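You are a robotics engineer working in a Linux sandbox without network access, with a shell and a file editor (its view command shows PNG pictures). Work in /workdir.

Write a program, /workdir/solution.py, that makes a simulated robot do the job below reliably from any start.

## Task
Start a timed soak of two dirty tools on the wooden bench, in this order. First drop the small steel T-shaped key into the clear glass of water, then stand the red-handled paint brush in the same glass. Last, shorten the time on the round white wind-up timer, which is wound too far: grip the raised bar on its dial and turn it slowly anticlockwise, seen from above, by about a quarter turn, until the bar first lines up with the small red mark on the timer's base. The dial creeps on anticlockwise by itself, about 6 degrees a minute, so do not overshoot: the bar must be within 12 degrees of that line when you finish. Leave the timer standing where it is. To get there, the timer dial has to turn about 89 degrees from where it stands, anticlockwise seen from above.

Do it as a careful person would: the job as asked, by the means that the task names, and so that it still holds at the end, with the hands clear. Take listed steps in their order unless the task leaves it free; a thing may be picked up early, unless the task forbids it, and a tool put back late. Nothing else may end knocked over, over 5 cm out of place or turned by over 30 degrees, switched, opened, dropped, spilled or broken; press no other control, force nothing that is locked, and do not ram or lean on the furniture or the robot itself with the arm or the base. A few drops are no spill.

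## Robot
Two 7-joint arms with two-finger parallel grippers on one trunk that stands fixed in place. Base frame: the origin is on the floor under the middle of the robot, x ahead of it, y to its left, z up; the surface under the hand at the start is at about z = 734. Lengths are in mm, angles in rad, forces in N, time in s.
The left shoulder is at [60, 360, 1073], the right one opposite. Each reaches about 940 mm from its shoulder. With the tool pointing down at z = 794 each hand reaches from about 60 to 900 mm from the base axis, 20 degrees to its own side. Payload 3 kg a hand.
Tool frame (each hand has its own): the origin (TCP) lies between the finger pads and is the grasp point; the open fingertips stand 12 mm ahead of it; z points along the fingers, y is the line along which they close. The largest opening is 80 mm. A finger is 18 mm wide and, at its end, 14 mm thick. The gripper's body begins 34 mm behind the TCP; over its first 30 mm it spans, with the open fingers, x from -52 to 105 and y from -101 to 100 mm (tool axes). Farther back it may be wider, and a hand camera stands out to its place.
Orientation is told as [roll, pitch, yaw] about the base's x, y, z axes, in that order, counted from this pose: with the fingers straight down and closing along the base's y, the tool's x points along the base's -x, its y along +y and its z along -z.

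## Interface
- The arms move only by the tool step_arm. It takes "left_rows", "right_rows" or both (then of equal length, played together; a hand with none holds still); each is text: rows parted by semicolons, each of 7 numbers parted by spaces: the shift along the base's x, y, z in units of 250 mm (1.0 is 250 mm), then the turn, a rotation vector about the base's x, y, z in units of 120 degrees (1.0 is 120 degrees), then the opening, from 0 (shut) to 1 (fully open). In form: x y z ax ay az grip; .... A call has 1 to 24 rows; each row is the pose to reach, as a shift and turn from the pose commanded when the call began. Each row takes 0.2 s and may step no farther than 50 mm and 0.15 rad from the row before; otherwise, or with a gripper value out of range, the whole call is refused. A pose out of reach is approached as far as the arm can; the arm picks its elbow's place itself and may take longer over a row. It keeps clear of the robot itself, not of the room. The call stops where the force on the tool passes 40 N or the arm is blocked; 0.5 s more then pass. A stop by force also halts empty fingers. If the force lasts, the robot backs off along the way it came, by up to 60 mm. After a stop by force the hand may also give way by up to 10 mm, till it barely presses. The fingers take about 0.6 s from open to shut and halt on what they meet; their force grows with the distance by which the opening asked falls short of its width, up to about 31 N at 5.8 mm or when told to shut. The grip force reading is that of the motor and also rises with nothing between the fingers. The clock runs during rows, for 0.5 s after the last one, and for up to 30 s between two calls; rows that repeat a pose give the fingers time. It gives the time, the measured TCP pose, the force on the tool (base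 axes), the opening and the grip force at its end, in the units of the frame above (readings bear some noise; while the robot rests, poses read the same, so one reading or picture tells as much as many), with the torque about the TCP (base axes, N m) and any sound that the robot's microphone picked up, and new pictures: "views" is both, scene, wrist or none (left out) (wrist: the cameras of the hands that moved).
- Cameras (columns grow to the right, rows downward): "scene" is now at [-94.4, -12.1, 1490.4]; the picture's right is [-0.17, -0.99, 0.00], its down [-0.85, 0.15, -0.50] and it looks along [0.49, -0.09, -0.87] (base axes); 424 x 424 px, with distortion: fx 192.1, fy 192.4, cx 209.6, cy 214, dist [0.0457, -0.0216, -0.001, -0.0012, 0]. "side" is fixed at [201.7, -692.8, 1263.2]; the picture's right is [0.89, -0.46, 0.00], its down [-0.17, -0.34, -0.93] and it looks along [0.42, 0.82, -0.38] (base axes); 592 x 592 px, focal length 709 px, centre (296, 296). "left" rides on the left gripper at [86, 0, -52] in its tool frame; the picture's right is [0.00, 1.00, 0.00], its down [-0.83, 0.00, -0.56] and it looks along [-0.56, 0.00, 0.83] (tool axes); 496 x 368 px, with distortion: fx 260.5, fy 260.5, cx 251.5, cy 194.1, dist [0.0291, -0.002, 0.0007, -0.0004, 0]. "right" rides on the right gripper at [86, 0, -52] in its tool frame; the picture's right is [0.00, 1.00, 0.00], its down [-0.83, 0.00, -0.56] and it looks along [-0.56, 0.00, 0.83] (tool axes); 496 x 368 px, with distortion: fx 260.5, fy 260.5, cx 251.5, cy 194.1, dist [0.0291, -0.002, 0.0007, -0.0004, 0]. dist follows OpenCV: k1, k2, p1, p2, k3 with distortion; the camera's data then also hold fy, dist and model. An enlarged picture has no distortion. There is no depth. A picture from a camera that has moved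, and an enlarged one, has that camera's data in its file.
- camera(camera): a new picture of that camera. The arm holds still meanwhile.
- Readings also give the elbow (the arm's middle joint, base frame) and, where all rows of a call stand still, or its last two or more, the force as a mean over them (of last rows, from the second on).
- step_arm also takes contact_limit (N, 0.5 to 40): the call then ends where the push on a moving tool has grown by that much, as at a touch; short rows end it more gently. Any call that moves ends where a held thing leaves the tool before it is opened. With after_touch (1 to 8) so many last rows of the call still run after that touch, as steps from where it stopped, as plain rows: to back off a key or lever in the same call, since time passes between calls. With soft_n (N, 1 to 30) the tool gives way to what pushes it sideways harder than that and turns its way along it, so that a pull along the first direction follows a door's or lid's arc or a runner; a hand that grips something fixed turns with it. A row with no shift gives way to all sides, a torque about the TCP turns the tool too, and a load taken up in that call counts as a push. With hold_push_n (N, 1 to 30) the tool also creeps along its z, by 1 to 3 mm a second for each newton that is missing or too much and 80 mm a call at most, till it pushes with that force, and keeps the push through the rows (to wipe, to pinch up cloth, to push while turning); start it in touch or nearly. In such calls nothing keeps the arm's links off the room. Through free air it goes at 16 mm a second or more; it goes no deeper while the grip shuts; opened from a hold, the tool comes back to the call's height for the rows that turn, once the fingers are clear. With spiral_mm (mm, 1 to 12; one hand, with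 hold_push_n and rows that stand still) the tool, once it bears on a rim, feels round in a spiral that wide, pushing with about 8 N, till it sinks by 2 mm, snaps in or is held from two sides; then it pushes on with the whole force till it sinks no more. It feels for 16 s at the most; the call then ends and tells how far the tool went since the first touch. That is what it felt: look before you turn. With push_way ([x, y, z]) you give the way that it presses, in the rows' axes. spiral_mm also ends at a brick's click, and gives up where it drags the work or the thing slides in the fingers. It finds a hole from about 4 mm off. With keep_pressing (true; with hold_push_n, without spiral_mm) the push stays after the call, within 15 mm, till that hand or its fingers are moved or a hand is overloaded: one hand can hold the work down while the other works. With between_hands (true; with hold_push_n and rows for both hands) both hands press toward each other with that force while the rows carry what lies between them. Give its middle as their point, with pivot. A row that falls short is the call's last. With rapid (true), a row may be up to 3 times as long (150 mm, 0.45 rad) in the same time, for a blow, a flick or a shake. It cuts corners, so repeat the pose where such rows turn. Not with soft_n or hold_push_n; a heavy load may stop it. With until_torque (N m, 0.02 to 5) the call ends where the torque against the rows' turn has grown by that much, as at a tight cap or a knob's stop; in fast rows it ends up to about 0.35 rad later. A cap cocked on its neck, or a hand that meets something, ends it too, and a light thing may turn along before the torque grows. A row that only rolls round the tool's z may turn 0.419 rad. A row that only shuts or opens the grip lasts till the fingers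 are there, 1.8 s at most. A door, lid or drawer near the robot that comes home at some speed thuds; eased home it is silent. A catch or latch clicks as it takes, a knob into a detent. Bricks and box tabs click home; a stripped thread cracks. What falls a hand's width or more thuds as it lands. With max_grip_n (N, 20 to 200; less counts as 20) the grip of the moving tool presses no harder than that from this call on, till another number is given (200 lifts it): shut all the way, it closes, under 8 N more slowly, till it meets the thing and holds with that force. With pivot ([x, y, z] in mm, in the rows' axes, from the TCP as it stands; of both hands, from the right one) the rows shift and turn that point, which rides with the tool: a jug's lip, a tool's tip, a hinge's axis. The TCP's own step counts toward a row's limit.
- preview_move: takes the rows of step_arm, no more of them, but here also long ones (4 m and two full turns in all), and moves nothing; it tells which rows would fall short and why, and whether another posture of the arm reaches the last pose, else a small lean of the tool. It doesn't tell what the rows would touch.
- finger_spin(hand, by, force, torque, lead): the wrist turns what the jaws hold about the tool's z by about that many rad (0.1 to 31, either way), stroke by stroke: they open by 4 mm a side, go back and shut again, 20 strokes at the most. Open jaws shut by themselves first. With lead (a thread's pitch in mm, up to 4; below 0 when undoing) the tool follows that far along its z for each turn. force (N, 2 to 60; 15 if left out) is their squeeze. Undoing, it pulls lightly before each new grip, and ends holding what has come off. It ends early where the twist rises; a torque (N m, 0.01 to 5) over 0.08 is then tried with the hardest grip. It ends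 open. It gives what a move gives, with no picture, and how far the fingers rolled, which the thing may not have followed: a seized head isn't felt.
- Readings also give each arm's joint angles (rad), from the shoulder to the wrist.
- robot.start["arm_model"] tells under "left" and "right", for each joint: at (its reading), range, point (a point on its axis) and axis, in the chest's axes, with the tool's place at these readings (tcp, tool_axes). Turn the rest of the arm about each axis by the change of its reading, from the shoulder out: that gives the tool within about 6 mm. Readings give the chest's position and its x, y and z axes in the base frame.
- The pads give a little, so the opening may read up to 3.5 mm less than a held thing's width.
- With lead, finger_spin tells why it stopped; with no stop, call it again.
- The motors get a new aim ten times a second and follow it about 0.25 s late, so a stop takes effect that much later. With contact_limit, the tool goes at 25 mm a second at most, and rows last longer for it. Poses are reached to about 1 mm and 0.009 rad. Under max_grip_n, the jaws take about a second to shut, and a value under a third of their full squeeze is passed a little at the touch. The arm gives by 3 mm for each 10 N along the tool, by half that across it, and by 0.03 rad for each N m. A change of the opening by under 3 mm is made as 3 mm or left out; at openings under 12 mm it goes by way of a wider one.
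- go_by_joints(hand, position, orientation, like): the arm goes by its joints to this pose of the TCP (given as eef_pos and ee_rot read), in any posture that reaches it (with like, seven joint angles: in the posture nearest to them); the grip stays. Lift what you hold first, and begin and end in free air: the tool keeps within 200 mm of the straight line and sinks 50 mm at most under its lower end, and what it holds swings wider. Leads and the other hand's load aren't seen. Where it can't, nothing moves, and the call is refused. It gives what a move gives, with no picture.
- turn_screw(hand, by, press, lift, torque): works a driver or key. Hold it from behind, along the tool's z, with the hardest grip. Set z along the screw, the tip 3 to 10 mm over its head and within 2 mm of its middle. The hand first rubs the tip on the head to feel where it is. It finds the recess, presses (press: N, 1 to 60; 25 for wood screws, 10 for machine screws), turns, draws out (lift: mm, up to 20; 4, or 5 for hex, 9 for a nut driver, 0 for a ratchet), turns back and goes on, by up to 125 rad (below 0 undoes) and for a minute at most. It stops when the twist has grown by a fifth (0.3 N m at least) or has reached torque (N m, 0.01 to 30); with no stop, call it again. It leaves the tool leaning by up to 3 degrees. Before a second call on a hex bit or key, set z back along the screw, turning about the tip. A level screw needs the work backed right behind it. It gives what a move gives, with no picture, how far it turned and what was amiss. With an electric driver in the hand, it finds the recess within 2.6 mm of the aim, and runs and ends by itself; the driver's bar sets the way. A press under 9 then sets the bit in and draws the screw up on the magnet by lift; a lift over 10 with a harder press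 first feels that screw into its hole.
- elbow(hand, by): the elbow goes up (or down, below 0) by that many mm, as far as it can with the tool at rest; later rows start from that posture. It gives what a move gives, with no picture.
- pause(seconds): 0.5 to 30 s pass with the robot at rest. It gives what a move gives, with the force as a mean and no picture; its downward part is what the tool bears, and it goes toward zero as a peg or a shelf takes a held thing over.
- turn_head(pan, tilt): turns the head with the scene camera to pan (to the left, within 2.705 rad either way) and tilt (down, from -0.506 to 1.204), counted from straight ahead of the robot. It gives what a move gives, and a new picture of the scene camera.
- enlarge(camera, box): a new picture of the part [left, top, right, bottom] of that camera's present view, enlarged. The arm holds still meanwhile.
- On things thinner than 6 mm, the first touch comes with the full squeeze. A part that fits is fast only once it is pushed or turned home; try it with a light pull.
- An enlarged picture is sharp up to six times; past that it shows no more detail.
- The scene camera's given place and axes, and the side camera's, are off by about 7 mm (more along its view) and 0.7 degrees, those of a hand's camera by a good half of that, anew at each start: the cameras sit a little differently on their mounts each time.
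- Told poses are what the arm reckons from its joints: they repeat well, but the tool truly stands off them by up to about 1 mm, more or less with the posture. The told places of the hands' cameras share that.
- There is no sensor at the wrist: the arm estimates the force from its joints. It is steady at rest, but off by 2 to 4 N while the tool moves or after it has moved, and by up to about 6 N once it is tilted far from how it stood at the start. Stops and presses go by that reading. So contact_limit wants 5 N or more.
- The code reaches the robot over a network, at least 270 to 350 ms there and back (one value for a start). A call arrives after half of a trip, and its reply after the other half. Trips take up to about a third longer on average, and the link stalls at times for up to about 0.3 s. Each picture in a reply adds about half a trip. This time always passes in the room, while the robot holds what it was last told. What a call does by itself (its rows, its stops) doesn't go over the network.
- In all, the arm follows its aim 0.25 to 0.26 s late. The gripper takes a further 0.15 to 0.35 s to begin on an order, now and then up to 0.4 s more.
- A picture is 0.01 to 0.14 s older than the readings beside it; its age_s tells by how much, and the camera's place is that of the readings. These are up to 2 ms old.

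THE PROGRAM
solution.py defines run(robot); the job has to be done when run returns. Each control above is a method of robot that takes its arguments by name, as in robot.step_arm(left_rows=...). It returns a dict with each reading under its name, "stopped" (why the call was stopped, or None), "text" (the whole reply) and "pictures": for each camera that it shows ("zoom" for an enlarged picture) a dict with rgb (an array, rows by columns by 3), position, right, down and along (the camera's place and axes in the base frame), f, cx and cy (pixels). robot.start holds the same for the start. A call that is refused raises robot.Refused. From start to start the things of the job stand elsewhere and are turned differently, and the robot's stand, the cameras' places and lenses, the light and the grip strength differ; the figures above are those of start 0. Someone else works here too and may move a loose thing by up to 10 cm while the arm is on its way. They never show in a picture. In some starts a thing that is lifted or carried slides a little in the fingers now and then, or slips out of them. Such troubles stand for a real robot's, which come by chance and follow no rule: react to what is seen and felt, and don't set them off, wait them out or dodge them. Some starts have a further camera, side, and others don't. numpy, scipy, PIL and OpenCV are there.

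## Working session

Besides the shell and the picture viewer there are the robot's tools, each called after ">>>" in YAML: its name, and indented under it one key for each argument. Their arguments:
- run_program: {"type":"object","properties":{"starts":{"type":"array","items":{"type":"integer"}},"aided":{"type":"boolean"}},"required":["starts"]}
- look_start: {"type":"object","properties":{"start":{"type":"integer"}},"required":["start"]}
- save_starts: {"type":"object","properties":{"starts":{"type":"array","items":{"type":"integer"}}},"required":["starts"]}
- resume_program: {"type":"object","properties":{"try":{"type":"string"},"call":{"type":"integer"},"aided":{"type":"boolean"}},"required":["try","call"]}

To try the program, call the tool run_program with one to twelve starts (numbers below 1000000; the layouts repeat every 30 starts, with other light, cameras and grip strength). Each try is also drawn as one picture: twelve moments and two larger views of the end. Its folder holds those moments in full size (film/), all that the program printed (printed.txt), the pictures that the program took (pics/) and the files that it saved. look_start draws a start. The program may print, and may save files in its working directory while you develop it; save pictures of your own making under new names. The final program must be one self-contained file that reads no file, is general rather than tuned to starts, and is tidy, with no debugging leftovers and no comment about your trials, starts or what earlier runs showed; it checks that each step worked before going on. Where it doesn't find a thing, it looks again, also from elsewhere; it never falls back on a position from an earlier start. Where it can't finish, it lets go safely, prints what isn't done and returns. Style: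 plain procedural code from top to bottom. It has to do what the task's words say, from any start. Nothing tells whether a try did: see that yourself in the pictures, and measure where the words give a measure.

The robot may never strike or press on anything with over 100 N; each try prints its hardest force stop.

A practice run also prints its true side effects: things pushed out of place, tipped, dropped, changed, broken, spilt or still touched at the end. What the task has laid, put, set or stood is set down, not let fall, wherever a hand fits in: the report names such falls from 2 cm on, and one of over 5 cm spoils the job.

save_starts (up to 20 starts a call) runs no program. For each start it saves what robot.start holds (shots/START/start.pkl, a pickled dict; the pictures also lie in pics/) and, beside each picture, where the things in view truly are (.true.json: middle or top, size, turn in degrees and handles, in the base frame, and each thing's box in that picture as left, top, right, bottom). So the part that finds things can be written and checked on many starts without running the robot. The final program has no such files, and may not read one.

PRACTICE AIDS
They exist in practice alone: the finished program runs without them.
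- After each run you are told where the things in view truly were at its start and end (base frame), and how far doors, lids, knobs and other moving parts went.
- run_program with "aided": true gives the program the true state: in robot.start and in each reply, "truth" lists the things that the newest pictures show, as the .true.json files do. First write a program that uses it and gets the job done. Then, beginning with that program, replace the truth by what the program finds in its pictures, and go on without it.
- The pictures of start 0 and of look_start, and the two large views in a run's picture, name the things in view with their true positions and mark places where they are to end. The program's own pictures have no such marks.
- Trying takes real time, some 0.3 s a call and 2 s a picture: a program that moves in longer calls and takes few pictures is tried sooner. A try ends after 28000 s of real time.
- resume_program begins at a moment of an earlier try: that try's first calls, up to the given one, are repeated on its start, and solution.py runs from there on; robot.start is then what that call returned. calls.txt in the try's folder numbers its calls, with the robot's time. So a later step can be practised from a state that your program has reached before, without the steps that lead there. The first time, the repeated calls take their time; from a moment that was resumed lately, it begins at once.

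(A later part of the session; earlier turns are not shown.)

>>> resume_program:
  try: "042_start1038"
  call: 88

```text
start 1038: the program ran to its end; ended at 183 s after 0 calls; force stops 1, the hardest at 40 N; side effects: timer dial is still touched; picture: runs/046_start1038/film.png
truly, at the start (base frame, mm): small steel t key middle [822.0, -1.0, 738.0], turned -19.0 degrees; glass tumbler middle [645.0, -8.0, 780.0], turned -90.0 degrees; medium red paint brush middle [691.0, 116.0, 741.0], turned 31.0 degrees; timer dial middle [767.0, -113.0, 763.0], turned to 268.8 degrees (shut 0.0, open 330.0); black webbing strap middle [667.0, 261.0, 743.0], its own corners [[664.0, 134.0, 735.0], [656.0, 294.0, 747.0], [637.0, 318.0, 741.0], [634.0, 141.0, 735.0]], 88% lying open; big led bulb middle [770.0, 115.0, 766.0], turned -76.0 degrees; pale grey light switch middle [677.0, 298.0, 740.0], turned -73.0 degrees; black power adapter middle [701.0, 61.0, 749.0], turned 176.0 degrees; blue bottle opener middle [796.0, 257.0, 736.0], turned -150.0 degrees; red perfume bottle middle [821.0, 329.0, 749.0], turned 35.0 degrees; black and red screwdriver middle [711.0, -382.0, 749.0], turned -53.0 degrees; keyboard power slider middle [726.0, -195.0, 751.0], slid to 0.0 (shut 0.0, open 5.0); brown capacitor middle [740.0, -215.0, 757.0], turned -64.0 degrees; grey battery cover middle [840.0, 83.0, 741.0], turned -133.0 degrees; brown capacitor middle [749.0, -211.0, 757.0], turned -63.0 degrees; junction box lid middle [632.0, -459.0, 758.0], turned -134.0 degrees
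truly, at the end (base frame, mm): small steel t key middle [644.0, -9.0, 750.0], turned 37.0 degrees; glass tumbler middle [645.0, -8.0, 780.0], turned -90.0 degrees; medium red paint brush middle [628.0, 20.0, 829.0], turned -60.0 degrees; timer dial middle [768.0, -112.0, 763.0], turned to 250.7 degrees (shut 0.0, open 330.0); round wind-up timer middle [768.0, -112.0, 747.0], turned -63.0 degrees; keyboard battery spring middle [730.0, -139.0, 746.0], slid to 2.6 (shut 0.0, open 6.0); grey aaa battery middle [741.0, -161.0, 747.0], turned -63.0 degrees; green aaa battery middle [761.0, -200.0, 747.0], turned -63.0 degrees; keyboard power slider middle [726.0, -195.0, 751.0], slid to 0.0 (shut 0.0, open 5.0); brown capacitor middle [749.0, -211.0, 757.0], turned -63.0 degrees; brown capacitor middle [740.0, -215.0, 757.0], turned -64.0 degrees; black lens carriage middle [848.0, -225.0, 748.0], turned -90.0 degrees; black keyboard middle [746.0, -271.0, 745.0], turned -63.0 degrees; black power adapter middle [708.0, 61.0, 749.0], turned 175.0 degrees; carriage guide rod middle [841.0, -295.0, 752.0], slid to 0.0 (shut 0.0, open 26.0); grey battery cover middle [840.0, 83.0, 741.0], turned -133.0 degrees
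truly, parts that move: timer dial turns from 0 (shut) to 330 (open) degrees: 268.8 at the start, 250.7 to 268.8 on the way, 250.7 at the end; keyboard power slider slides from 0 (shut) to 5 (open) mm: 0 at the start, 0 to 0 on the way, 0 at the end; clear case lid turns from 0 (shut) to 150 (open) degrees: -0 at the start, -0 to -0 on the way, -0 at the end; carriage guide rod slides from 0 (shut) to 26 (open) mm: 0 at the start, 0 to 0 on the way, 0 at the end; keyboard battery spring slides from 0 (shut) to 6 (open) mm: 2.6 at the start, 2.6 to 2.6 on the way, 2.6 at the end
STOPPED: None
t: 183.3
left_eef_pos: [554.9, 450.4, 1054.6]
left_ee_rot: [-0.002, 0.0, -0.004]
left_contact_force: [-0.9, 1.7, 0.5]
left_mean force: [-1.03, 1.72, 0.53]
left_torque: [-0.1, 0.02, -0.21]
left_gripper_width: 80.0
left_grip_force: 0.2
left_joint angles: [-0.539, -0.12, 0.351, 2.244, 0.051, 1.011, -0.223]
left_elbow: [108.0, 356.1, 1396.1]
right_eef_pos: [766.8, -113.5, 778.1]
right_ee_rot: [0.0, 0.0, 0.811]
right_contact_force: [1.3, 0.0, 0.6]
right_mean force: [1.28, -0.05, 0.57]
right_torque: [-0.04, 0.1, 0.07]
right_gripper_width: 4.8
right_grip_force: 37.8
right_joint angles: [0.003, 1.101, 0.494, 1.22, -0.546, 0.949, -0.23]
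right_elbow: [375.1, -320.0, 1151.2]
right joints allow a turn about the tool's z of: [2.793, -3.491]
chest position: [0.0, -0.1, 1073.0]
chest axes: [[1.0, 0.0, 0.0], [0.0, 1.0, 0.0], [0.0, 0.0, 1.0]]
head pan, tilt: [0.035, 0.581]
stops so far: 1, the hardest at
```

```bash
cd /workdir && cat > solution.py <<'E'
def run(robot):
    r = robot.start
    print("STOPPED:", r.get("stopped"))
    print("\n".join(l for l in r["text"].splitlines() if any(k in l for k in ("stop", "eef_pos", "ee_rot", "contact_force", "width", "elbow"))))
E
```

```text
(no output)
```

>>> resume_program:
  try: "042_start1038"
  call: 55

```text
start 1038: the program ran to its end; ended at 121 s after 0 calls; force stops 1, the hardest at 40 N; side effects: brush is still touched; picture: runs/047_start1038/film.png
truly, at the start (base frame, mm): small steel t key middle [822.0, -1.0, 738.0], turned -19.0 degrees; glass tumbler middle [645.0, -8.0, 780.0], turned -90.0 degrees; medium red paint brush middle [691.0, 116.0, 741.0], turned 31.0 degrees; timer dial middle [767.0, -113.0, 763.0], turned to 268.8 degrees (shut 0.0, open 330.0); black webbing strap middle [667.0, 261.0, 743.0], its own corners [[664.0, 134.0, 735.0], [656.0, 294.0, 747.0], [637.0, 318.0, 741.0], [634.0, 141.0, 735.0]], 88% lying open; big led bulb middle [770.0, 115.0, 766.0], turned -76.0 degrees; pale grey light switch middle [677.0, 298.0, 740.0], turned -73.0 degrees; black power adapter middle [701.0, 61.0, 749.0], turned 176.0 degrees; blue bottle opener middle [796.0, 257.0, 736.0], turned -150.0 degrees; red perfume bottle middle [821.0, 329.0, 749.0], turned 35.0 degrees; black and red screwdriver middle [711.0, -382.0, 749.0], turned -53.0 degrees; keyboard power slider middle [726.0, -195.0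, 751.0], slid to 0.0 (shut 0.0, open 5.0); brown capacitor middle [740.0, -215.0, 757.0], turned -64.0 degrees; grey battery cover middle [840.0, 83.0, 741.0], turned -133.0 degrees; brown capacitor middle [749.0, -211.0, 757.0], turned -63.0 degrees; junction box lid middle [632.0, -459.0, 758.0], turned -134.0 degrees
truly, at the end (base frame, mm): small steel t key middle [644.0, -9.0, 750.0], turned 37.0 degrees; glass tumbler middle [645.0, -8.0, 780.0], turned -90.0 degrees; medium red paint brush middle [671.0, 145.0, 746.0], turned 57.0 degrees; timer dial middle [767.0, -113.0, 763.0], turned to 256.8 degrees (shut 0.0, open 330.0); black power adapter middle [708.0, 61.0, 749.0], turned 175.0 degrees; big led bulb middle [770.0, 117.0, 765.0], turned -76.0 degrees; black webbing strap middle [667.0, 261.0, 743.0], its own corners [[664.0, 134.0, 735.0], [656.0, 295.0, 747.0], [637.0, 318.0, 741.0], [634.0, 141.0, 735.0]], 88% lying open; grey battery cover middle [840.0, 83.0, 741.0], turned -133.0 degrees; pale grey light switch middle [677.0, 298.0, 740.0], turned -73.0 degrees; round wind-up timer middle [767.0, -113.0, 747.0], turned -63.0 degrees; blue bottle opener middle [795.0, 258.0, 736.0], turned -152.0 degrees; grey aaa battery middle [741.0, -161.0, 747.0], turned -63.0 degrees; keyboard power slider middle [726.0, -195.0, 751.0], slid to 0.0 (shut 0.0, open 5.0); green aaa battery middle [761.0, -200.0, 747.0], turned -63.0 degrees; red perfume bottle middle [821.0, 329.0, 749.0], turned 35.0 degrees; brown capacitor middle [749.0, -211.0, 757.0], turned -63.0 degrees
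truly, parts that move: timer dial turns from 0 (shut) to 330 (open) degrees: 268.8 at the start, 256.8 to 268.8 on the way, 256.8 at the end; keyboard power slider slides from 0 (shut) to 5 (open) mm: 0 at the start, 0 to 0 on the way, 0 at the end; clear case lid turns from 0 (shut) to 150 (open) degrees: -0 at the start, -0 to -0 on the way, -0 at the end; carriage guide rod slides from 0 (shut) to 26 (open) mm: 0 at the start, 0 to 0 on the way, 0 at the end
STOPPED: None
left_eef_pos: [555.0, 449.8, 1054.7]
left_ee_rot: [0.002, 0.002, -2.513]
left_contact_force: [0.1, 0.4, 0.4]
left_gripper_width: 80.0
left_elbow: [106.0, 364.1, 1396.1]
right_eef_pos: [629.1, 79.7, 748.9]
right_ee_rot: [0.0, 0.263, 0.965]
right_contact_force: [0.0, -0.8, -0.9]
right_gripper_width: 17.2
right_elbow: [344.1, -202.0, 1105.2]
stops so far: 1, the hardest at 40 N
```

>>> resume_program:
  try: "042_start1038"
  call: 53

```text
start 1038: the program ran to its end; ended at 118 s after 0 calls; force stops 1, the hardest at 40 N; side effects: none; picture: runs/048_start1038/film.png
truly, at the start (base frame, mm): small steel t key middle [822.0, -1.0, 738.0], turned -19.0 degrees; glass tumbler middle [645.0, -8.0, 780.0], turned -90.0 degrees; medium red paint brush middle [691.0, 116.0, 741.0], turned 31.0 degrees; timer dial middle [767.0, -113.0, 763.0], turned to 268.8 degrees (shut 0.0, open 330.0); black webbing strap middle [667.0, 261.0, 743.0], its own corners [[664.0, 134.0, 735.0], [656.0, 294.0, 747.0], [637.0, 318.0, 741.0], [634.0, 141.0, 735.0]], 88% lying open; big led bulb middle [770.0, 115.0, 766.0], turned -76.0 degrees; pale grey light switch middle [677.0, 298.0, 740.0], turned -73.0 degrees; black power adapter middle [701.0, 61.0, 749.0], turned 176.0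 degrees; blue bottle opener middle [796.0, 257.0, 736.0], turned -150.0 degrees; red perfume bottle middle [821.0, 329.0, 749.0], turned 35.0 degrees; black and red screwdriver middle [711.0, -382.0, 749.0], turned -53.0 degrees; keyboard power slider middle [726.0, -195.0, 751.0], slid to 0.0 (shut 0.0, open 5.0); brown capacitor middle [740.0, -215.0, 757.0], turned -64.0 degrees; grey battery cover middle [840.0, 83.0, 741.0], turned -133.0 degrees; brown capacitor middle [749.0, -211.0, 757.0], turned -63.0 degrees; junction box lid middle [632.0, -459.0, 758.0], turned -134.0 degrees
truly, at the end (base frame, mm): small steel t key middle [644.0, -9.0, 750.0], turned 37.0 degrees; glass tumbler middle [645.0, -8.0, 780.0], turned -90.0 degrees; medium red paint brush middle [691.0, 116.0, 741.0], turned 31.0 degrees; timer dial middle [767.0, -113.0, 763.0], turned to 257.1 degrees (shut 0.0, open 330.0); black power adapter middle [702.0, 61.0, 749.0], turned 176.0 degrees; big led bulb middle [770.0, 115.0, 766.0], turned -76.0 degrees; black webbing strap middle [667.0, 261.0, 743.0], its own corners [[664.0, 134.0, 735.0], [656.0, 294.0, 747.0], [637.0, 318.0, 741.0], [634.0, 141.0, 735.0]], 88% lying open; grey battery cover middle [840.0, 83.0, 741.0], turned -133.0 degrees; pale grey light switch middle [677.0, 298.0, 740.0], turned -73.0 degrees; round wind-up timer middle [767.0, -113.0, 747.0], turned -63.0 degrees; blue bottle opener middle [796.0, 257.0, 736.0], turned -150.0 degrees; grey aaa battery middle [741.0, -161.0, 747.0], turned -63.0 degrees; keyboard power slider middle [726.0, -195.0, 751.0], slid to 0.0 (shut 0.0, open 5.0); green aaa battery middle [761.0, -200.0, 747.0], turned -63.0 degrees; brown capacitor middle [749.0, -211.0, 757.0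], turned -63.0 degrees; brown capacitor middle [740.0, -215.0, 757.0], turned -64.0 degrees
truly, parts that move: timer dial turns from 0 (shut) to 330 (open) degrees: 268.8 at the start, 257.1 to 268.8 on the way, 257.1 at the end; keyboard power slider slides from 0 (shut) to 5 (open) mm: 0 at the start, 0 to 0 on the way, 0 at the end; clear case lid turns from 0 (shut) to 150 (open) degrees: -0 at the start, -0 to -0 on the way, -0 at the end; carriage guide rod slides from 0 (shut) to 26 (open) mm: 0 at the start, 0 to 0 on the way, 0 at the end
STOPPED: stopped in row 18 (right hand): the force on the tool changed by as much as was asked; the commanded pose now lies on the row's line, as far along as the tool got
left_eef_pos: [555.0, 449.9, 1054.7]
left_ee_rot: [0.002, 0.002, -2.513]
left_contact_force: [0.0, 0.2, 0.2]
left_gripper_width: 80.0
left_elbow: [105.9, 363.9, 1396.2]
right_eef_pos: [622.1, 76.6, 749.0]
right_ee_rot: [-0.005, 0.258, 0.964]
right_contact_force: [0.8, -0.9, 0.0]
right_gripper_width: 34.5
right_elbow: [345.9, -208.8, 1117.0]
stops so far: 1, the hardest at 40 N
stopped in row 18 (right hand): the force on the tool changed by as much as was asked; the commanded pose now lies on the row's line, as far along as the tool got
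```

```bash
cd /workdir && grep -n "def touch_down" -A32 old/final_v6.py; grep -n "def pick_up" -A45 old/final_v6.py
```

```text
897:def touch_down(job, hand, place, axes):
898-    """Lowers the hand until it touches or is well below the place; tells whether nothing blocked its way there."""
899-    ups = [up for up in range(7, -10, -2) if place[2] + up < pose(job, hand)[0][2]]
900-    move(job, hand, *[(place + up * UP, axes) for up in ups], step=10, contact_limit=6)
901-    if pose(job, hand)[0][2] < place[2] + 3.2 + 0.5 * len(job["blocked"]):
902-        return True
903-    job["blocked"].append((place, axes))
904-    return False
905-
906-
907-def holds(job, hand):
908-    return job["opening"][hand] == 0 and width(job, hand) > 1.2
909-
910-
911-def choose_grasp(job, choices, merits, liked):
912-    """The best grasp in reach, and its number; its hand is brought over it, open."""
913-    starts, places, axes = choices["start"], choices["place"], choices["axes"]
914-    spare = {hand: reach_to_spare(hand, np.array([starts, places, places + 200 * UP]), axes).min(0) for hand in HANDS}
915-    for start, turn in job["blocked"]:
916-        merits = merits - 4 * ((np.linalg.norm(starts - start, axis=1) < 8) & (angles_between(axes, turn) < 0.13))
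917-    merits = {hand: merits + liked.get(hand, 0) - 5 * wrist_strain(hand, places, axes)
918-              + np.minimum(room_for_wrist(job, hand, starts, axes), 0) for hand in HANDS}
919-    hand, n = best_reachable(job, merits, axes, spare,
920-                             lambda n: [raised(job, (starts[n], axes[n])), (starts[n], axes[n]), (places[n], axes[n])])
921-    job["opening"][hand] = 80.0
922-    travel(job, hand, raised(job, (starts[n], axes[n]), 130))
923-    return (hand, starts[n], places[n], axes[n], choices["opening"][n]), n
924-
925-
926-def pick_up(job, grasp, widths, height):
927-    """Takes hold of a thing from above and lifts the hand to that height; tells whether the thing is in it."""
928-    hand, start, place, axes, opening = job["grasp"] = grasp
929-    set_grip(job, hand, opening)
926:def pick_up(job, grasp, widths, height):
927-    """Takes hold of a thing from above and lifts the hand to that height; tells whether the thing is in it."""
928-    hand, start, place, axes, opening = job["grasp"] = grasp
929-    set_grip(job, hand, opening)
930-    move(job, hand, (np.r_[start[:2], pose(job, hand)[0][2]], axes))
931-    for _ in range(3):
932-        if not touch_down(job, hand, start, axes):
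933-            break
934-        move(job, hand, (np.r_[place[:2], pose(job, hand)[0][2] + 0.2], axes), step=4)
935-        level = pose(job, hand)[0][2]
936-        set_grip(job, hand, 0, max_grip_n=200)
937-        if widths[0] < width(job, hand) < widths[1]:
938-            break
939-        rode_over = pose(job, hand)[0][2] > level + 0.7
940-        set_grip(job, hand, opening)
941-        if not rode_over:
942-            job["blocked"].append((start, axes))
943-            break
944-    move(job, hand, (pose(job, hand)[0] + 30 * UP, axes), step=6)
945-    move(job, hand, raised(job, pose(job, hand), height if holds(job, hand) else 140), step=25)
946-    return holds(job, hand)
947-
948-
949-def put_back(job):
950-    """Sets a thing that is still held down where it was taken from."""
951-    job["load"] = np.zeros((0, 3))
952-    if job["grasp"] is not None and holds(job, job["grasp"][0]):
953-        hand, _, place, axes, opening = job["grasp"]
954-        make_way(job, hand)
955-        move(job, hand, *way_over(job, hand, (place, axes), CARRY), step=25, turn=0.1)
956-        touch_down(job, hand, place + 6 * UP, axes)
957-        set_grip(job, hand, opening)
958-        move(job, hand, raised(job, pose(job, hand)), step=20)
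959-    job["grasp"] = None
960-
961-
962-# The key
963-
964-def find_key_anywhere(job, views, grid):
965-    """The key on the bench, or else in the glass or on top of something low."""
966-    for height in (4.0, 16.0, 28.0):
967-        found = find_key(job, views, grid, height)
968-        if found is not None:
969-            return found
970-    return None
971-
```

>>> resume_program:
  try: "042_start1038"
  call: 32

```text
start 1038: the program ran to its end; ended at 68 s after 0 calls; force stops 0; side effects: none; picture: runs/049_start1038/film.png
truly, at the start (base frame, mm): small steel t key middle [822.0, -1.0, 738.0], turned -19.0 degrees; glass tumbler middle [645.0, -8.0, 780.0], turned -90.0 degrees; medium red paint brush middle [691.0, 116.0, 741.0], turned 31.0 degrees; timer dial middle [767.0, -113.0, 763.0], turned to 268.8 degrees (shut 0.0, open 330.0); black webbing strap middle [667.0, 261.0, 743.0], its own corners [[664.0, 134.0, 735.0], [656.0, 294.0, 747.0], [637.0, 318.0, 741.0], [634.0, 141.0, 735.0]], 88% lying open; big led bulb middle [770.0, 115.0, 766.0], turned -76.0 degrees; pale grey light switch middle [677.0, 298.0, 740.0], turned -73.0 degrees; black power adapter middle [701.0, 61.0, 749.0], turned 176.0 degrees; blue bottle opener middle [796.0, 257.0, 736.0], turned -150.0 degrees; red perfume bottle middle [821.0, 329.0, 749.0], turned 35.0 degrees; black and red screwdriver middle [711.0, -382.0, 749.0], turned -53.0 degrees; keyboard power slider middle [726.0, -195.0, 751.0], slid to 0.0 (shut 0.0, open 5.0); brown capacitor middle [740.0, -215.0, 757.0], turned -64.0 degrees; grey battery cover middle [840.0, 83.0, 741.0], turned -133.0 degrees; brown capacitor middle [749.0, -211.0, 757.0], turned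 -63.0 degrees; junction box lid middle [632.0, -459.0, 758.0], turned -134.0 degrees
truly, at the end (base frame, mm): small steel t key middle [822.0, -1.0, 738.0], turned -19.0 degrees; glass tumbler middle [645.0, -8.0, 780.0], turned -90.0 degrees; medium red paint brush middle [691.0, 116.0, 741.0], turned 31.0 degrees; timer dial middle [767.0, -113.0, 763.0], turned to 262.0 degrees (shut 0.0, open 330.0); grey battery cover middle [840.0, 83.0, 741.0], turned -133.0 degrees; big led bulb middle [770.0, 115.0, 766.0], turned -76.0 degrees; round wind-up timer middle [767.0, -113.0, 747.0], turned -63.0 degrees; black power adapter middle [701.0, 61.0, 749.0], turned 176.0 degrees; grey aaa battery middle [741.0, -161.0, 747.0], turned -63.0 degrees; green aaa battery middle [761.0, -200.0, 747.0], turned -63.0 degrees; keyboard power slider middle [726.0, -195.0, 751.0], slid to 0.0 (shut 0.0, open 5.0); brown capacitor middle [749.0, -211.0, 757.0], turned -63.0 degrees; brown capacitor middle [740.0, -215.0, 757.0], turned -64.0 degrees; black lens carriage middle [848.0, -225.0, 748.0], turned -90.0 degrees; blue bottle opener middle [796.0, 257.0, 736.0], turned -150.0 degrees; black keyboard middle [746.0, -271.0, 745.0], turned -63.0 degrees
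truly, parts that move: timer dial turns from 0 (shut) to 330 (open) degrees: 268.8 at the start, 262 to 268.8 on the way, 262 at the end; keyboard power slider slides from 0 (shut) to 5 (open) mm: 0 at the start, 0 to 0 on the way, 0 at the end; clear case lid turns from 0 (shut) to 150 (open) degrees: -0 at the start, -0 to -0 on the way, -0 at the end; carriage guide rod slides from 0 (shut) to 26 (open) mm: 0 at the start, 0 to 0 on the way, 0 at the end
STOPPED: None
left_eef_pos: [813.4, 2.5, 865.0]
left_ee_rot: [-0.002, 0.311, 2.456]
left_contact_force: [0.2, 1.3, 0.3]
left_gripper_width: 24.0
left_elbow: [372.9, 289.9, 1135.2]
right_eef_pos: [554.7, -449.4, 1054.4]
right_ee_rot: [0.0, -0.002, 2.595]
right_contact_force: [1.4, -0.8, -0.5]
right_gripper_width: 80.0
right_elbow: [112.9, -332.8, 1394.0]
```

>>> resume_program:
  try: "042_start1038"
  call: 33

```text
start 1038: the program ran to its end; ended at 75 s after 0 calls; force stops 0; side effects: none; picture: runs/050_start1038/film.png
truly, at the start (base frame, mm): small steel t key middle [822.0, -1.0, 738.0], turned -19.0 degrees; glass tumbler middle [645.0, -8.0, 780.0], turned -90.0 degrees; medium red paint brush middle [691.0, 116.0, 741.0], turned 31.0 degrees; timer dial middle [767.0, -113.0, 763.0], turned to 268.8 degrees (shut 0.0, open 330.0); black webbing strap middle [667.0, 261.0, 743.0], its own corners [[664.0, 134.0, 735.0], [656.0, 294.0, 747.0], [637.0, 318.0, 741.0], [634.0, 141.0, 735.0]], 88% lying open; big led bulb middle [770.0, 115.0, 766.0], turned -76.0 degrees; pale grey light switch middle [677.0, 298.0, 740.0], turned -73.0 degrees; black power adapter middle [701.0, 61.0, 749.0], turned 176.0 degrees; blue bottle opener middle [796.0, 257.0, 736.0], turned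 -150.0 degrees; red perfume bottle middle [821.0, 329.0, 749.0], turned 35.0 degrees; black and red screwdriver middle [711.0, -382.0, 749.0], turned -53.0 degrees; keyboard power slider middle [726.0, -195.0, 751.0], slid to 0.0 (shut 0.0, open 5.0); brown capacitor middle [740.0, -215.0, 757.0], turned -64.0 degrees; grey battery cover middle [840.0, 83.0, 741.0], turned -133.0 degrees; brown capacitor middle [749.0, -211.0, 757.0], turned -63.0 degrees; junction box lid middle [632.0, -459.0, 758.0], turned -134.0 degrees
truly, at the end (base frame, mm): small steel t key middle [822.0, -1.0, 738.0], turned -19.0 degrees; glass tumbler middle [645.0, -8.0, 780.0], turned -90.0 degrees; medium red paint brush middle [691.0, 116.0, 741.0], turned 31.0 degrees; timer dial middle [767.0, -113.0, 763.0], turned to 261.4 degrees (shut 0.0, open 330.0); grey battery cover middle [840.0, 83.0, 741.0], turned -133.0 degrees; big led bulb middle [770.0, 115.0, 766.0], turned -76.0 degrees; round wind-up timer middle [767.0, -113.0, 747.0], turned -63.0 degrees; black power adapter middle [701.0, 61.0, 749.0], turned 176.0 degrees; grey aaa battery middle [741.0, -161.0, 747.0], turned -63.0 degrees; green aaa battery middle [761.0, -200.0, 747.0], turned -63.0 degrees; keyboard power slider middle [726.0, -195.0, 751.0], slid to 0.0 (shut 0.0, open 5.0); brown capacitor middle [749.0, -211.0, 757.0], turned -63.0 degrees; brown capacitor middle [740.0, -215.0, 757.0], turned -64.0 degrees; black lens carriage middle [848.0, -225.0, 748.0], turned -90.0 degrees; blue bottle opener middle [796.0, 257.0, 736.0], turned -150.0 degrees; black keyboard middle [746.0, -271.0, 745.0], turned -63.0 degrees
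truly, parts that move: timer dial turns from 0 (shut) to 330 (open) degrees: 268.8 at the start, 261.4 to 268.8 on the way, 261.4 at the end; keyboard power slider slides from 0 (shut) to 5 (open) mm: 0 at the start, 0 to 0 on the way, 0 at the end
STOPPED: stopped in row 17 (left hand): the force on the tool changed by as much as was asked; the commanded pose now lies on the row's line, as far along as the tool got
left_eef_pos: [814.1, 2.2, 749.2]
left_ee_rot: [0.005, 0.314, 2.457]
left_contact_force: [0.2, 1.2, 0.5]
left_gripper_width: 24.0
left_elbow: [372.9, 268.9, 1054.2]
right_eef_pos: [554.7, -449.5, 1054.4]
right_ee_rot: [0.0, -0.002, 2.595]
right_contact_force: [0.5, -1.1, -0.9]
right_gripper_width: 80.0
right_elbow: [112.9, -332.8, 1394.0]
stopped in row 17 (left hand): the force on the tool changed by as much as was asked; the commanded pose now lies on the row's line, as far along as the tool got
```

>>> resume_program:
  try: "042_start1038"
  call: 52

```text
start 1038: the program ran to its end; ended at 111 s after 0 calls; force stops 1, the hardest at 40 N; side effects: none; picture: runs/051_start1038/film.png
truly, at the start (base frame, mm): small steel t key middle [822.0, -1.0, 738.0], turned -19.0 degrees; glass tumbler middle [645.0, -8.0, 780.0], turned -90.0 degrees; medium red paint brush middle [691.0, 116.0, 741.0], turned 31.0 degrees; timer dial middle [767.0, -113.0, 763.0], turned to 268.8 degrees (shut 0.0, open 330.0); black webbing strap middle [667.0, 261.0, 743.0], its own corners [[664.0, 134.0, 735.0], [656.0, 294.0, 747.0], [637.0, 318.0, 741.0], [634.0, 141.0, 735.0]], 88% lying open; big led bulb middle [770.0, 115.0, 766.0], turned -76.0 degrees; pale grey light switch middle [677.0, 298.0, 740.0], turned -73.0 degrees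; black power adapter middle [701.0, 61.0, 749.0], turned 176.0 degrees; blue bottle opener middle [796.0, 257.0, 736.0], turned -150.0 degrees; red perfume bottle middle [821.0, 329.0, 749.0], turned 35.0 degrees; black and red screwdriver middle [711.0, -382.0, 749.0], turned -53.0 degrees; keyboard power slider middle [726.0, -195.0, 751.0], slid to 0.0 (shut 0.0, open 5.0); brown capacitor middle [740.0, -215.0, 757.0], turned -64.0 degrees; grey battery cover middle [840.0, 83.0, 741.0], turned -133.0 degrees; brown capacitor middle [749.0, -211.0, 757.0], turned -63.0 degrees; junction box lid middle [632.0, -459.0, 758.0], turned -134.0 degrees
truly, at the end (base frame, mm): small steel t key middle [644.0, -9.0, 750.0], turned 37.0 degrees; glass tumbler middle [645.0, -8.0, 780.0], turned -90.0 degrees; medium red paint brush middle [691.0, 116.0, 741.0], turned 31.0 degrees; timer dial middle [767.0, -113.0, 763.0], turned to 257.7 degrees (shut 0.0, open 330.0); black power adapter middle [701.0, 61.0, 749.0], turned 176.0 degrees; big led bulb middle [770.0, 115.0, 766.0], turned -76.0 degrees; black webbing strap middle [667.0, 261.0, 743.0], its own corners [[664.0, 134.0, 735.0], [656.0, 294.0, 747.0], [637.0, 318.0, 741.0], [634.0, 141.0, 735.0]], 88% lying open; grey battery cover middle [840.0, 83.0, 741.0], turned -133.0 degrees; round wind-up timer middle [767.0, -113.0, 747.0], turned -63.0 degrees; pale grey light switch middle [677.0, 298.0, 740.0], turned -73.0 degrees; blue bottle opener middle [796.0, 257.0, 736.0], turned -150.0 degrees; grey aaa battery middle [741.0, -161.0, 747.0], turned -63.0 degrees; black aerial middle [620.0, 450.0, 740.0], turned -90.0 degrees; green aaa battery middle [761.0, -200.0, 747.0], turned -63.0 degrees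; brown capacitor middle [749.0, -211.0, 757.0], turned -63.0 degrees; brown capacitor middle [740.0, -215.0, 757.0], turned -64.0 degrees
truly, parts that move: timer dial turns from 0 (shut) to 330 (open) degrees: 268.8 at the start, 257.7 to 268.8 on the way, 257.7 at the end; keyboard power slider slides from 0 (shut) to 5 (open) mm: 0 at the start, 0 to 0 on the way, 0 at the end; clear case lid turns from 0 (shut) to 150 (open) degrees: -0 at the start, -0 to -0 on the way, -0 at the end
STOPPED: None
left_eef_pos: [554.9, 449.8, 1054.7]
left_ee_rot: [0.002, 0.002, -2.513]
left_contact_force: [-0.1, 0.6, 0.2]
left_gripper_width: 80.0
left_elbow: [105.9, 362.9, 1396.2]
right_eef_pos: [623.0, 75.5, 864.4]
right_ee_rot: [0.002, 0.263, 0.965]
right_contact_force: [-0.4, 0.5, 0.3]
right_gripper_width: 34.5
right_elbow: [337.9, -222.8, 1178.0]
stops so far: 1, the hardest at 40 N
```

>>> resume_program:
  try: "042_start1038"
  call: 35

```text
start 1038: the program ran to its end; ended at 77 s after 0 calls; force stops 1, the hardest at 40 N; side effects: t key is still touched; picture: runs/052_start1038/film.png
truly, at the start (base frame, mm): small steel t key middle [822.0, -1.0, 738.0], turned -19.0 degrees; glass tumbler middle [645.0, -8.0, 780.0], turned -90.0 degrees; medium red paint brush middle [691.0, 116.0, 741.0], turned 31.0 degrees; timer dial middle [767.0, -113.0, 763.0], turned to 268.8 degrees (shut 0.0, open 330.0); black webbing strap middle [667.0, 261.0, 743.0], its own corners [[664.0, 134.0, 735.0], [656.0, 294.0, 747.0], [637.0, 318.0, 741.0], [634.0, 141.0, 735.0]], 88% lying open; big led bulb middle [770.0, 115.0, 766.0], turned -76.0 degrees; pale grey light switch middle [677.0, 298.0, 740.0], turned -73.0 degrees; black power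 adapter middle [701.0, 61.0, 749.0], turned 176.0 degrees; blue bottle opener middle [796.0, 257.0, 736.0], turned -150.0 degrees; red perfume bottle middle [821.0, 329.0, 749.0], turned 35.0 degrees; black and red screwdriver middle [711.0, -382.0, 749.0], turned -53.0 degrees; keyboard power slider middle [726.0, -195.0, 751.0], slid to 0.0 (shut 0.0, open 5.0); brown capacitor middle [740.0, -215.0, 757.0], turned -64.0 degrees; grey battery cover middle [840.0, 83.0, 741.0], turned -133.0 degrees; brown capacitor middle [749.0, -211.0, 757.0], turned -63.0 degrees; junction box lid middle [632.0, -459.0, 758.0], turned -134.0 degrees
truly, at the end (base frame, mm): small steel t key middle [821.0, -4.0, 738.0], turned -38.0 degrees; glass tumbler middle [645.0, -8.0, 780.0], turned -90.0 degrees; medium red paint brush middle [691.0, 116.0, 741.0], turned 31.0 degrees; timer dial middle [767.0, -113.0, 763.0], turned to 261.1 degrees (shut 0.0, open 330.0); grey battery cover middle [840.0, 83.0, 741.0], turned -133.0 degrees; big led bulb middle [770.0, 115.0, 766.0], turned -76.0 degrees; round wind-up timer middle [767.0, -113.0, 747.0], turned -63.0 degrees; black power adapter middle [701.0, 61.0, 749.0], turned 176.0 degrees; grey aaa battery middle [741.0, -161.0, 747.0], turned -63.0 degrees; green aaa battery middle [761.0, -200.0, 747.0], turned -63.0 degrees; keyboard power slider middle [726.0, -195.0, 751.0], slid to 0.0 (shut 0.0, open 5.0); brown capacitor middle [749.0, -211.0, 757.0], turned -63.0 degrees; brown capacitor middle [740.0, -215.0, 757.0], turned -64.0 degrees; black lens carriage middle [848.0, -225.0, 748.0], turned -90.0 degrees; blue bottle opener middle [796.0, 257.0, 736.0], turned -150.0 degrees; black keyboard middle [746.0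, -271.0, 745.0], turned -63.0 degrees
truly, parts that move: timer dial turns from 0 (shut) to 330 (open) degrees: 268.8 at the start, 261.1 to 268.8 on the way, 261.1 at the end; keyboard power slider slides from 0 (shut) to 5 (open) mm: 0 at the start, 0 to 0 on the way, 0 at the end
STOPPED: stopped in row 1 (left hand): the force on the tool passed its limit at 40 N (the readings are from after the stop); the commanded pose is now the measured one
left_eef_pos: [814.1, 2.2, 750.6]
left_ee_rot: [-0.007, 0.319, 2.463]
left_contact_force: [-0.1, 0.8, 0.6]
left_gripper_width: 3.2
left_elbow: [373.0, 269.1, 1057.1]
right_eef_pos: [554.8, -449.6, 1054.4]
right_ee_rot: [0.0, -0.002, 2.595]
right_contact_force: [0.4, -1.0, -1.3]
right_gripper_width: 80.0
right_elbow: [113.1, -333.0, 1394.2]
stops so far: 1, the hardest at 40 N
stopped in row 1 (left hand): the force on the tool passed its limit at 40 N (the readings are from after the stop); the commanded pose is now the measured one
```

>>> resume_program:
  try: "042_start1040"
  call: 79

```text
start 1040: the program ran to its end; ended at 176 s after 0 calls; force stops 0; side effects: t key is still touched; picture: runs/053_start1040/film.png
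truly, at the start (base frame, mm): small steel t key middle [733.0, 33.0, 738.0], turned -99.0 degrees; glass tumbler middle [653.0, 5.0, 780.0], turned 168.0 degrees; medium red paint brush middle [691.0, 166.0, 741.0], turned 31.0 degrees; timer dial middle [767.0, -63.0, 763.0], turned to 268.8 degrees (shut 0.0, open 330.0); black webbing strap middle [667.0, 311.0, 743.0], its own corners [[664.0, 184.0, 735.0], [656.0, 344.0, 747.0], [637.0, 368.0, 741.0], [634.0, 191.0, 735.0]], 88% lying open; pale grey light switch middle [677.0, 348.0, 740.0], turned -73.0 degrees; keyboard power slider middle [726.0, -145.0, 751.0], slid to 0.0 (shut 0.0, open 5.0); brown capacitor middle [740.0, -165.0, 757.0], turned -64.0 degrees; black and red screwdriver middle [711.0, -332.0, 749.0], turned -53.0 degrees; brown capacitor middle [749.0, -161.0, 757.0], turned -63.0 degrees; grey aaa battery middle [741.0, -111.0, 747.0], turned -63.0 degrees; black keyboard middle [746.0, -221.0, 745.0], turned -63.0 degrees; green aaa battery middle [761.0, -150.0, 747.0], turned -63.0 degrees; black power adapter middle [701.0, 111.0, 749.0], turned 176.0 degrees; big led bulb middle [770.0, 165.0, 766.0], turned -76.0 degrees; round wind-up timer middle [767.0, -63.0, 747.0], turned -63.0 degrees
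truly, at the end (base frame, mm): small steel t key middle [713.0, 52.0, 738.0], turned -111.0 degrees; glass tumbler middle [653.0, 5.0, 780.0], turned 168.0 degrees; medium red paint brush middle [691.0, 166.0, 741.0], turned 31.0 degrees; timer dial middle [767.0, -63.0, 763.0], turned to 251.3 degrees (shut 0.0, open 330.0); black power adapter middle [701.0, 111.0, 749.0], turned 177.0 degrees; round wind-up timer middle [767.0, -63.0, 747.0], turned -63.0 degrees; big led bulb middle [770.0, 165.0, 766.0], turned -76.0 degrees; grey battery cover middle [840.0, 133.0, 741.0], turned -133.0 degrees; grey aaa battery middle [741.0, -111.0, 747.0], turned -63.0 degrees; green aaa battery middle [761.0, -150.0, 747.0], turned -63.0 degrees; black webbing strap middle [667.0, 311.0, 743.0], its own corners [[664.0, 184.0, 735.0], [656.0, 344.0, 747.0], [637.0, 368.0, 741.0], [634.0, 191.0, 735.0]], 88% lying open; black lens carriage middle [848.0, -175.0, 748.0], turned -90.0 degrees; black keyboard middle [746.0, -221.0, 745.0], turned -63.0 degrees; blue bottle opener middle [796.0, 307.0, 736.0], turned -150.0 degrees; pale grey light switch middle [677.0, 348.0, 740.0], turned -73.0 degrees; junction box lid middle [632.0, -409.0, 758.0], turned -134.0 degrees
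truly, parts that move: timer dial turns from 0 (shut) to 330 (open) degrees: 268.8 at the start, 251.3 to 268.8 on the way, 251.3 at the end; keyboard power slider slides from 0 (shut) to 5 (open) mm: 0 at the start, 0 to 0 on the way, 0 at the end; clear case lid turns from 0 (shut) to 150 (open) degrees: -0 at the start, -0 to -0 on the way, -0 at the end; carriage guide rod slides from 0 (shut) to 26 (open) mm: 0 at the start, 0 to 0 on the way, 0 at the end
STOPPED: None
left_eef_pos: [712.6, 48.8, 750.0]
left_ee_rot: [0.0, 0.471, 1.206]
left_contact_force: [1.2, 0.7, 0.1]
left_gripper_width: 4.9
left_elbow: [370.9, 307.0, 1158.0]
right_eef_pos: [554.8, -449.2, 1054.7]
right_ee_rot: [0.003, -0.003, 2.602]
right_contact_force: [1.1, -0.7, -2.7]
right_gripper_width: 80.0
right_elbow: [111.0, -341.0, 1395.0]
```

>>> resume_program:
  try: "042_start1040"
  call: 132

```text
start 1040: the program ran to its end; ended at 277 s after 0 calls; force stops 0; side effects: brush on the floor; brush was dropped, not set down; picture: runs/054_start1040/film.png
truly, at the start (base frame, mm): small steel t key middle [733.0, 33.0, 738.0], turned -99.0 degrees; glass tumbler middle [653.0, 5.0, 780.0], turned 168.0 degrees; medium red paint brush middle [691.0, 166.0, 741.0], turned 31.0 degrees; timer dial middle [767.0, -63.0, 763.0], turned to 268.8 degrees (shut 0.0, open 330.0); black webbing strap middle [667.0, 311.0, 743.0], its own corners [[664.0, 184.0, 735.0], [656.0, 344.0, 747.0], [637.0, 368.0, 741.0], [634.0, 191.0, 735.0]], 88% lying open; pale grey light switch middle [677.0, 348.0, 740.0], turned -73.0 degrees; keyboard power slider middle [726.0, -145.0, 751.0], slid to 0.0 (shut 0.0, open 5.0); brown capacitor middle [740.0, -165.0, 757.0], turned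 -64.0 degrees; black and red screwdriver middle [711.0, -332.0, 749.0], turned -53.0 degrees; brown capacitor middle [749.0, -161.0, 757.0], turned -63.0 degrees; grey aaa battery middle [741.0, -111.0, 747.0], turned -63.0 degrees; black keyboard middle [746.0, -221.0, 745.0], turned -63.0 degrees; green aaa battery middle [761.0, -150.0, 747.0], turned -63.0 degrees; black power adapter middle [701.0, 111.0, 749.0], turned 176.0 degrees; big led bulb middle [770.0, 165.0, 766.0], turned -76.0 degrees; round wind-up timer middle [767.0, -63.0, 747.0], turned -63.0 degrees
truly, at the end (base frame, mm): small steel t key middle [727.0, 62.0, 738.0], turned -129.0 degrees; glass tumbler middle [651.0, 5.0, 780.0], turned 168.0 degrees; medium red paint brush middle [475.0, 343.0, 8.0], turned -126.0 degrees; timer dial middle [767.0, -63.0, 763.0], turned to 241.1 degrees (shut 0.0, open 330.0); black power adapter middle [705.0, 112.0, 749.0], turned 177.0 degrees; round wind-up timer middle [767.0, -63.0, 747.0], turned -63.0 degrees; keyboard battery spring middle [730.0, -89.0, 746.0], slid to 2.6 (shut 0.0, open 6.0); big led bulb middle [770.0, 167.0, 765.0], turned -76.0 degrees; grey aaa battery middle [741.0, -111.0, 747.0], turned -63.0 degrees; grey battery cover middle [840.0, 133.0, 741.0], turned -133.0 degrees; black lens carriage middle [848.0, -175.0, 748.0], turned -90.0 degrees; black keyboard middle [746.0, -221.0, 745.0], turned -63.0 degrees; black webbing strap middle [667.0, 311.0, 743.0], its own corners [[664.0, 184.0, 735.0], [656.0, 344.0, 747.0], [637.0, 368.0, 741.0], [634.0, 191.0, 735.0]], 88% lying open; blue bottle opener middle [796.0, 307.0, 736.0], turned -150.0 degrees; black aerial middle [620.0, 500.0, 740.0], turned -90.0 degrees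; pale grey light switch rocker middle [677.0, 348.0, 739.0], turned to -6.0 degrees (shut -6.0, open 6.0)
truly, parts that move: timer dial turns from 0 (shut) to 330 (open) degrees: 268.8 at the start, 241.1 to 268.8 on the way, 241.1 at the end; keyboard power slider slides from 0 (shut) to 5 (open) mm: 0 at the start, 0 to 0 on the way, 0 at the end; carriage guide rod slides from 0 (shut) to 26 (open) mm: 0 at the start, 0 to 0 on the way, 0 at the end; clear case lid turns from 0 (shut) to 150 (open) degrees: -0 at the start, -0 to -0 on the way, -0 at the end; keyboard battery spring slides from 0 (shut) to 6 (open) mm: 2.6 at the start, 2.6 to 2.6 on the way, 2.6 at the end; pale grey light switch rocker turns from -6 (shut) to 6 (open) degrees: -6 at the start, -6 to -6 on the way, -6 at the end
STOPPED: None
left_eef_pos: [554.7, 450.2, 1055.0]
left_ee_rot: [0.007, 0.005, -0.009]
left_contact_force: [0.8, -0.5, -3.0]
left_gripper_width: 80.0
left_elbow: [105.9, 364.0, 1396.0]
right_eef_pos: [719.5, 34.2, 822.1]
right_ee_rot: [-0.005, 0.124, 2.562]
right_contact_force: [1.4, 0.3, -3.0]
right_gripper_width: 0.0
right_elbow: [343.0, -231.0, 1173.0]
```

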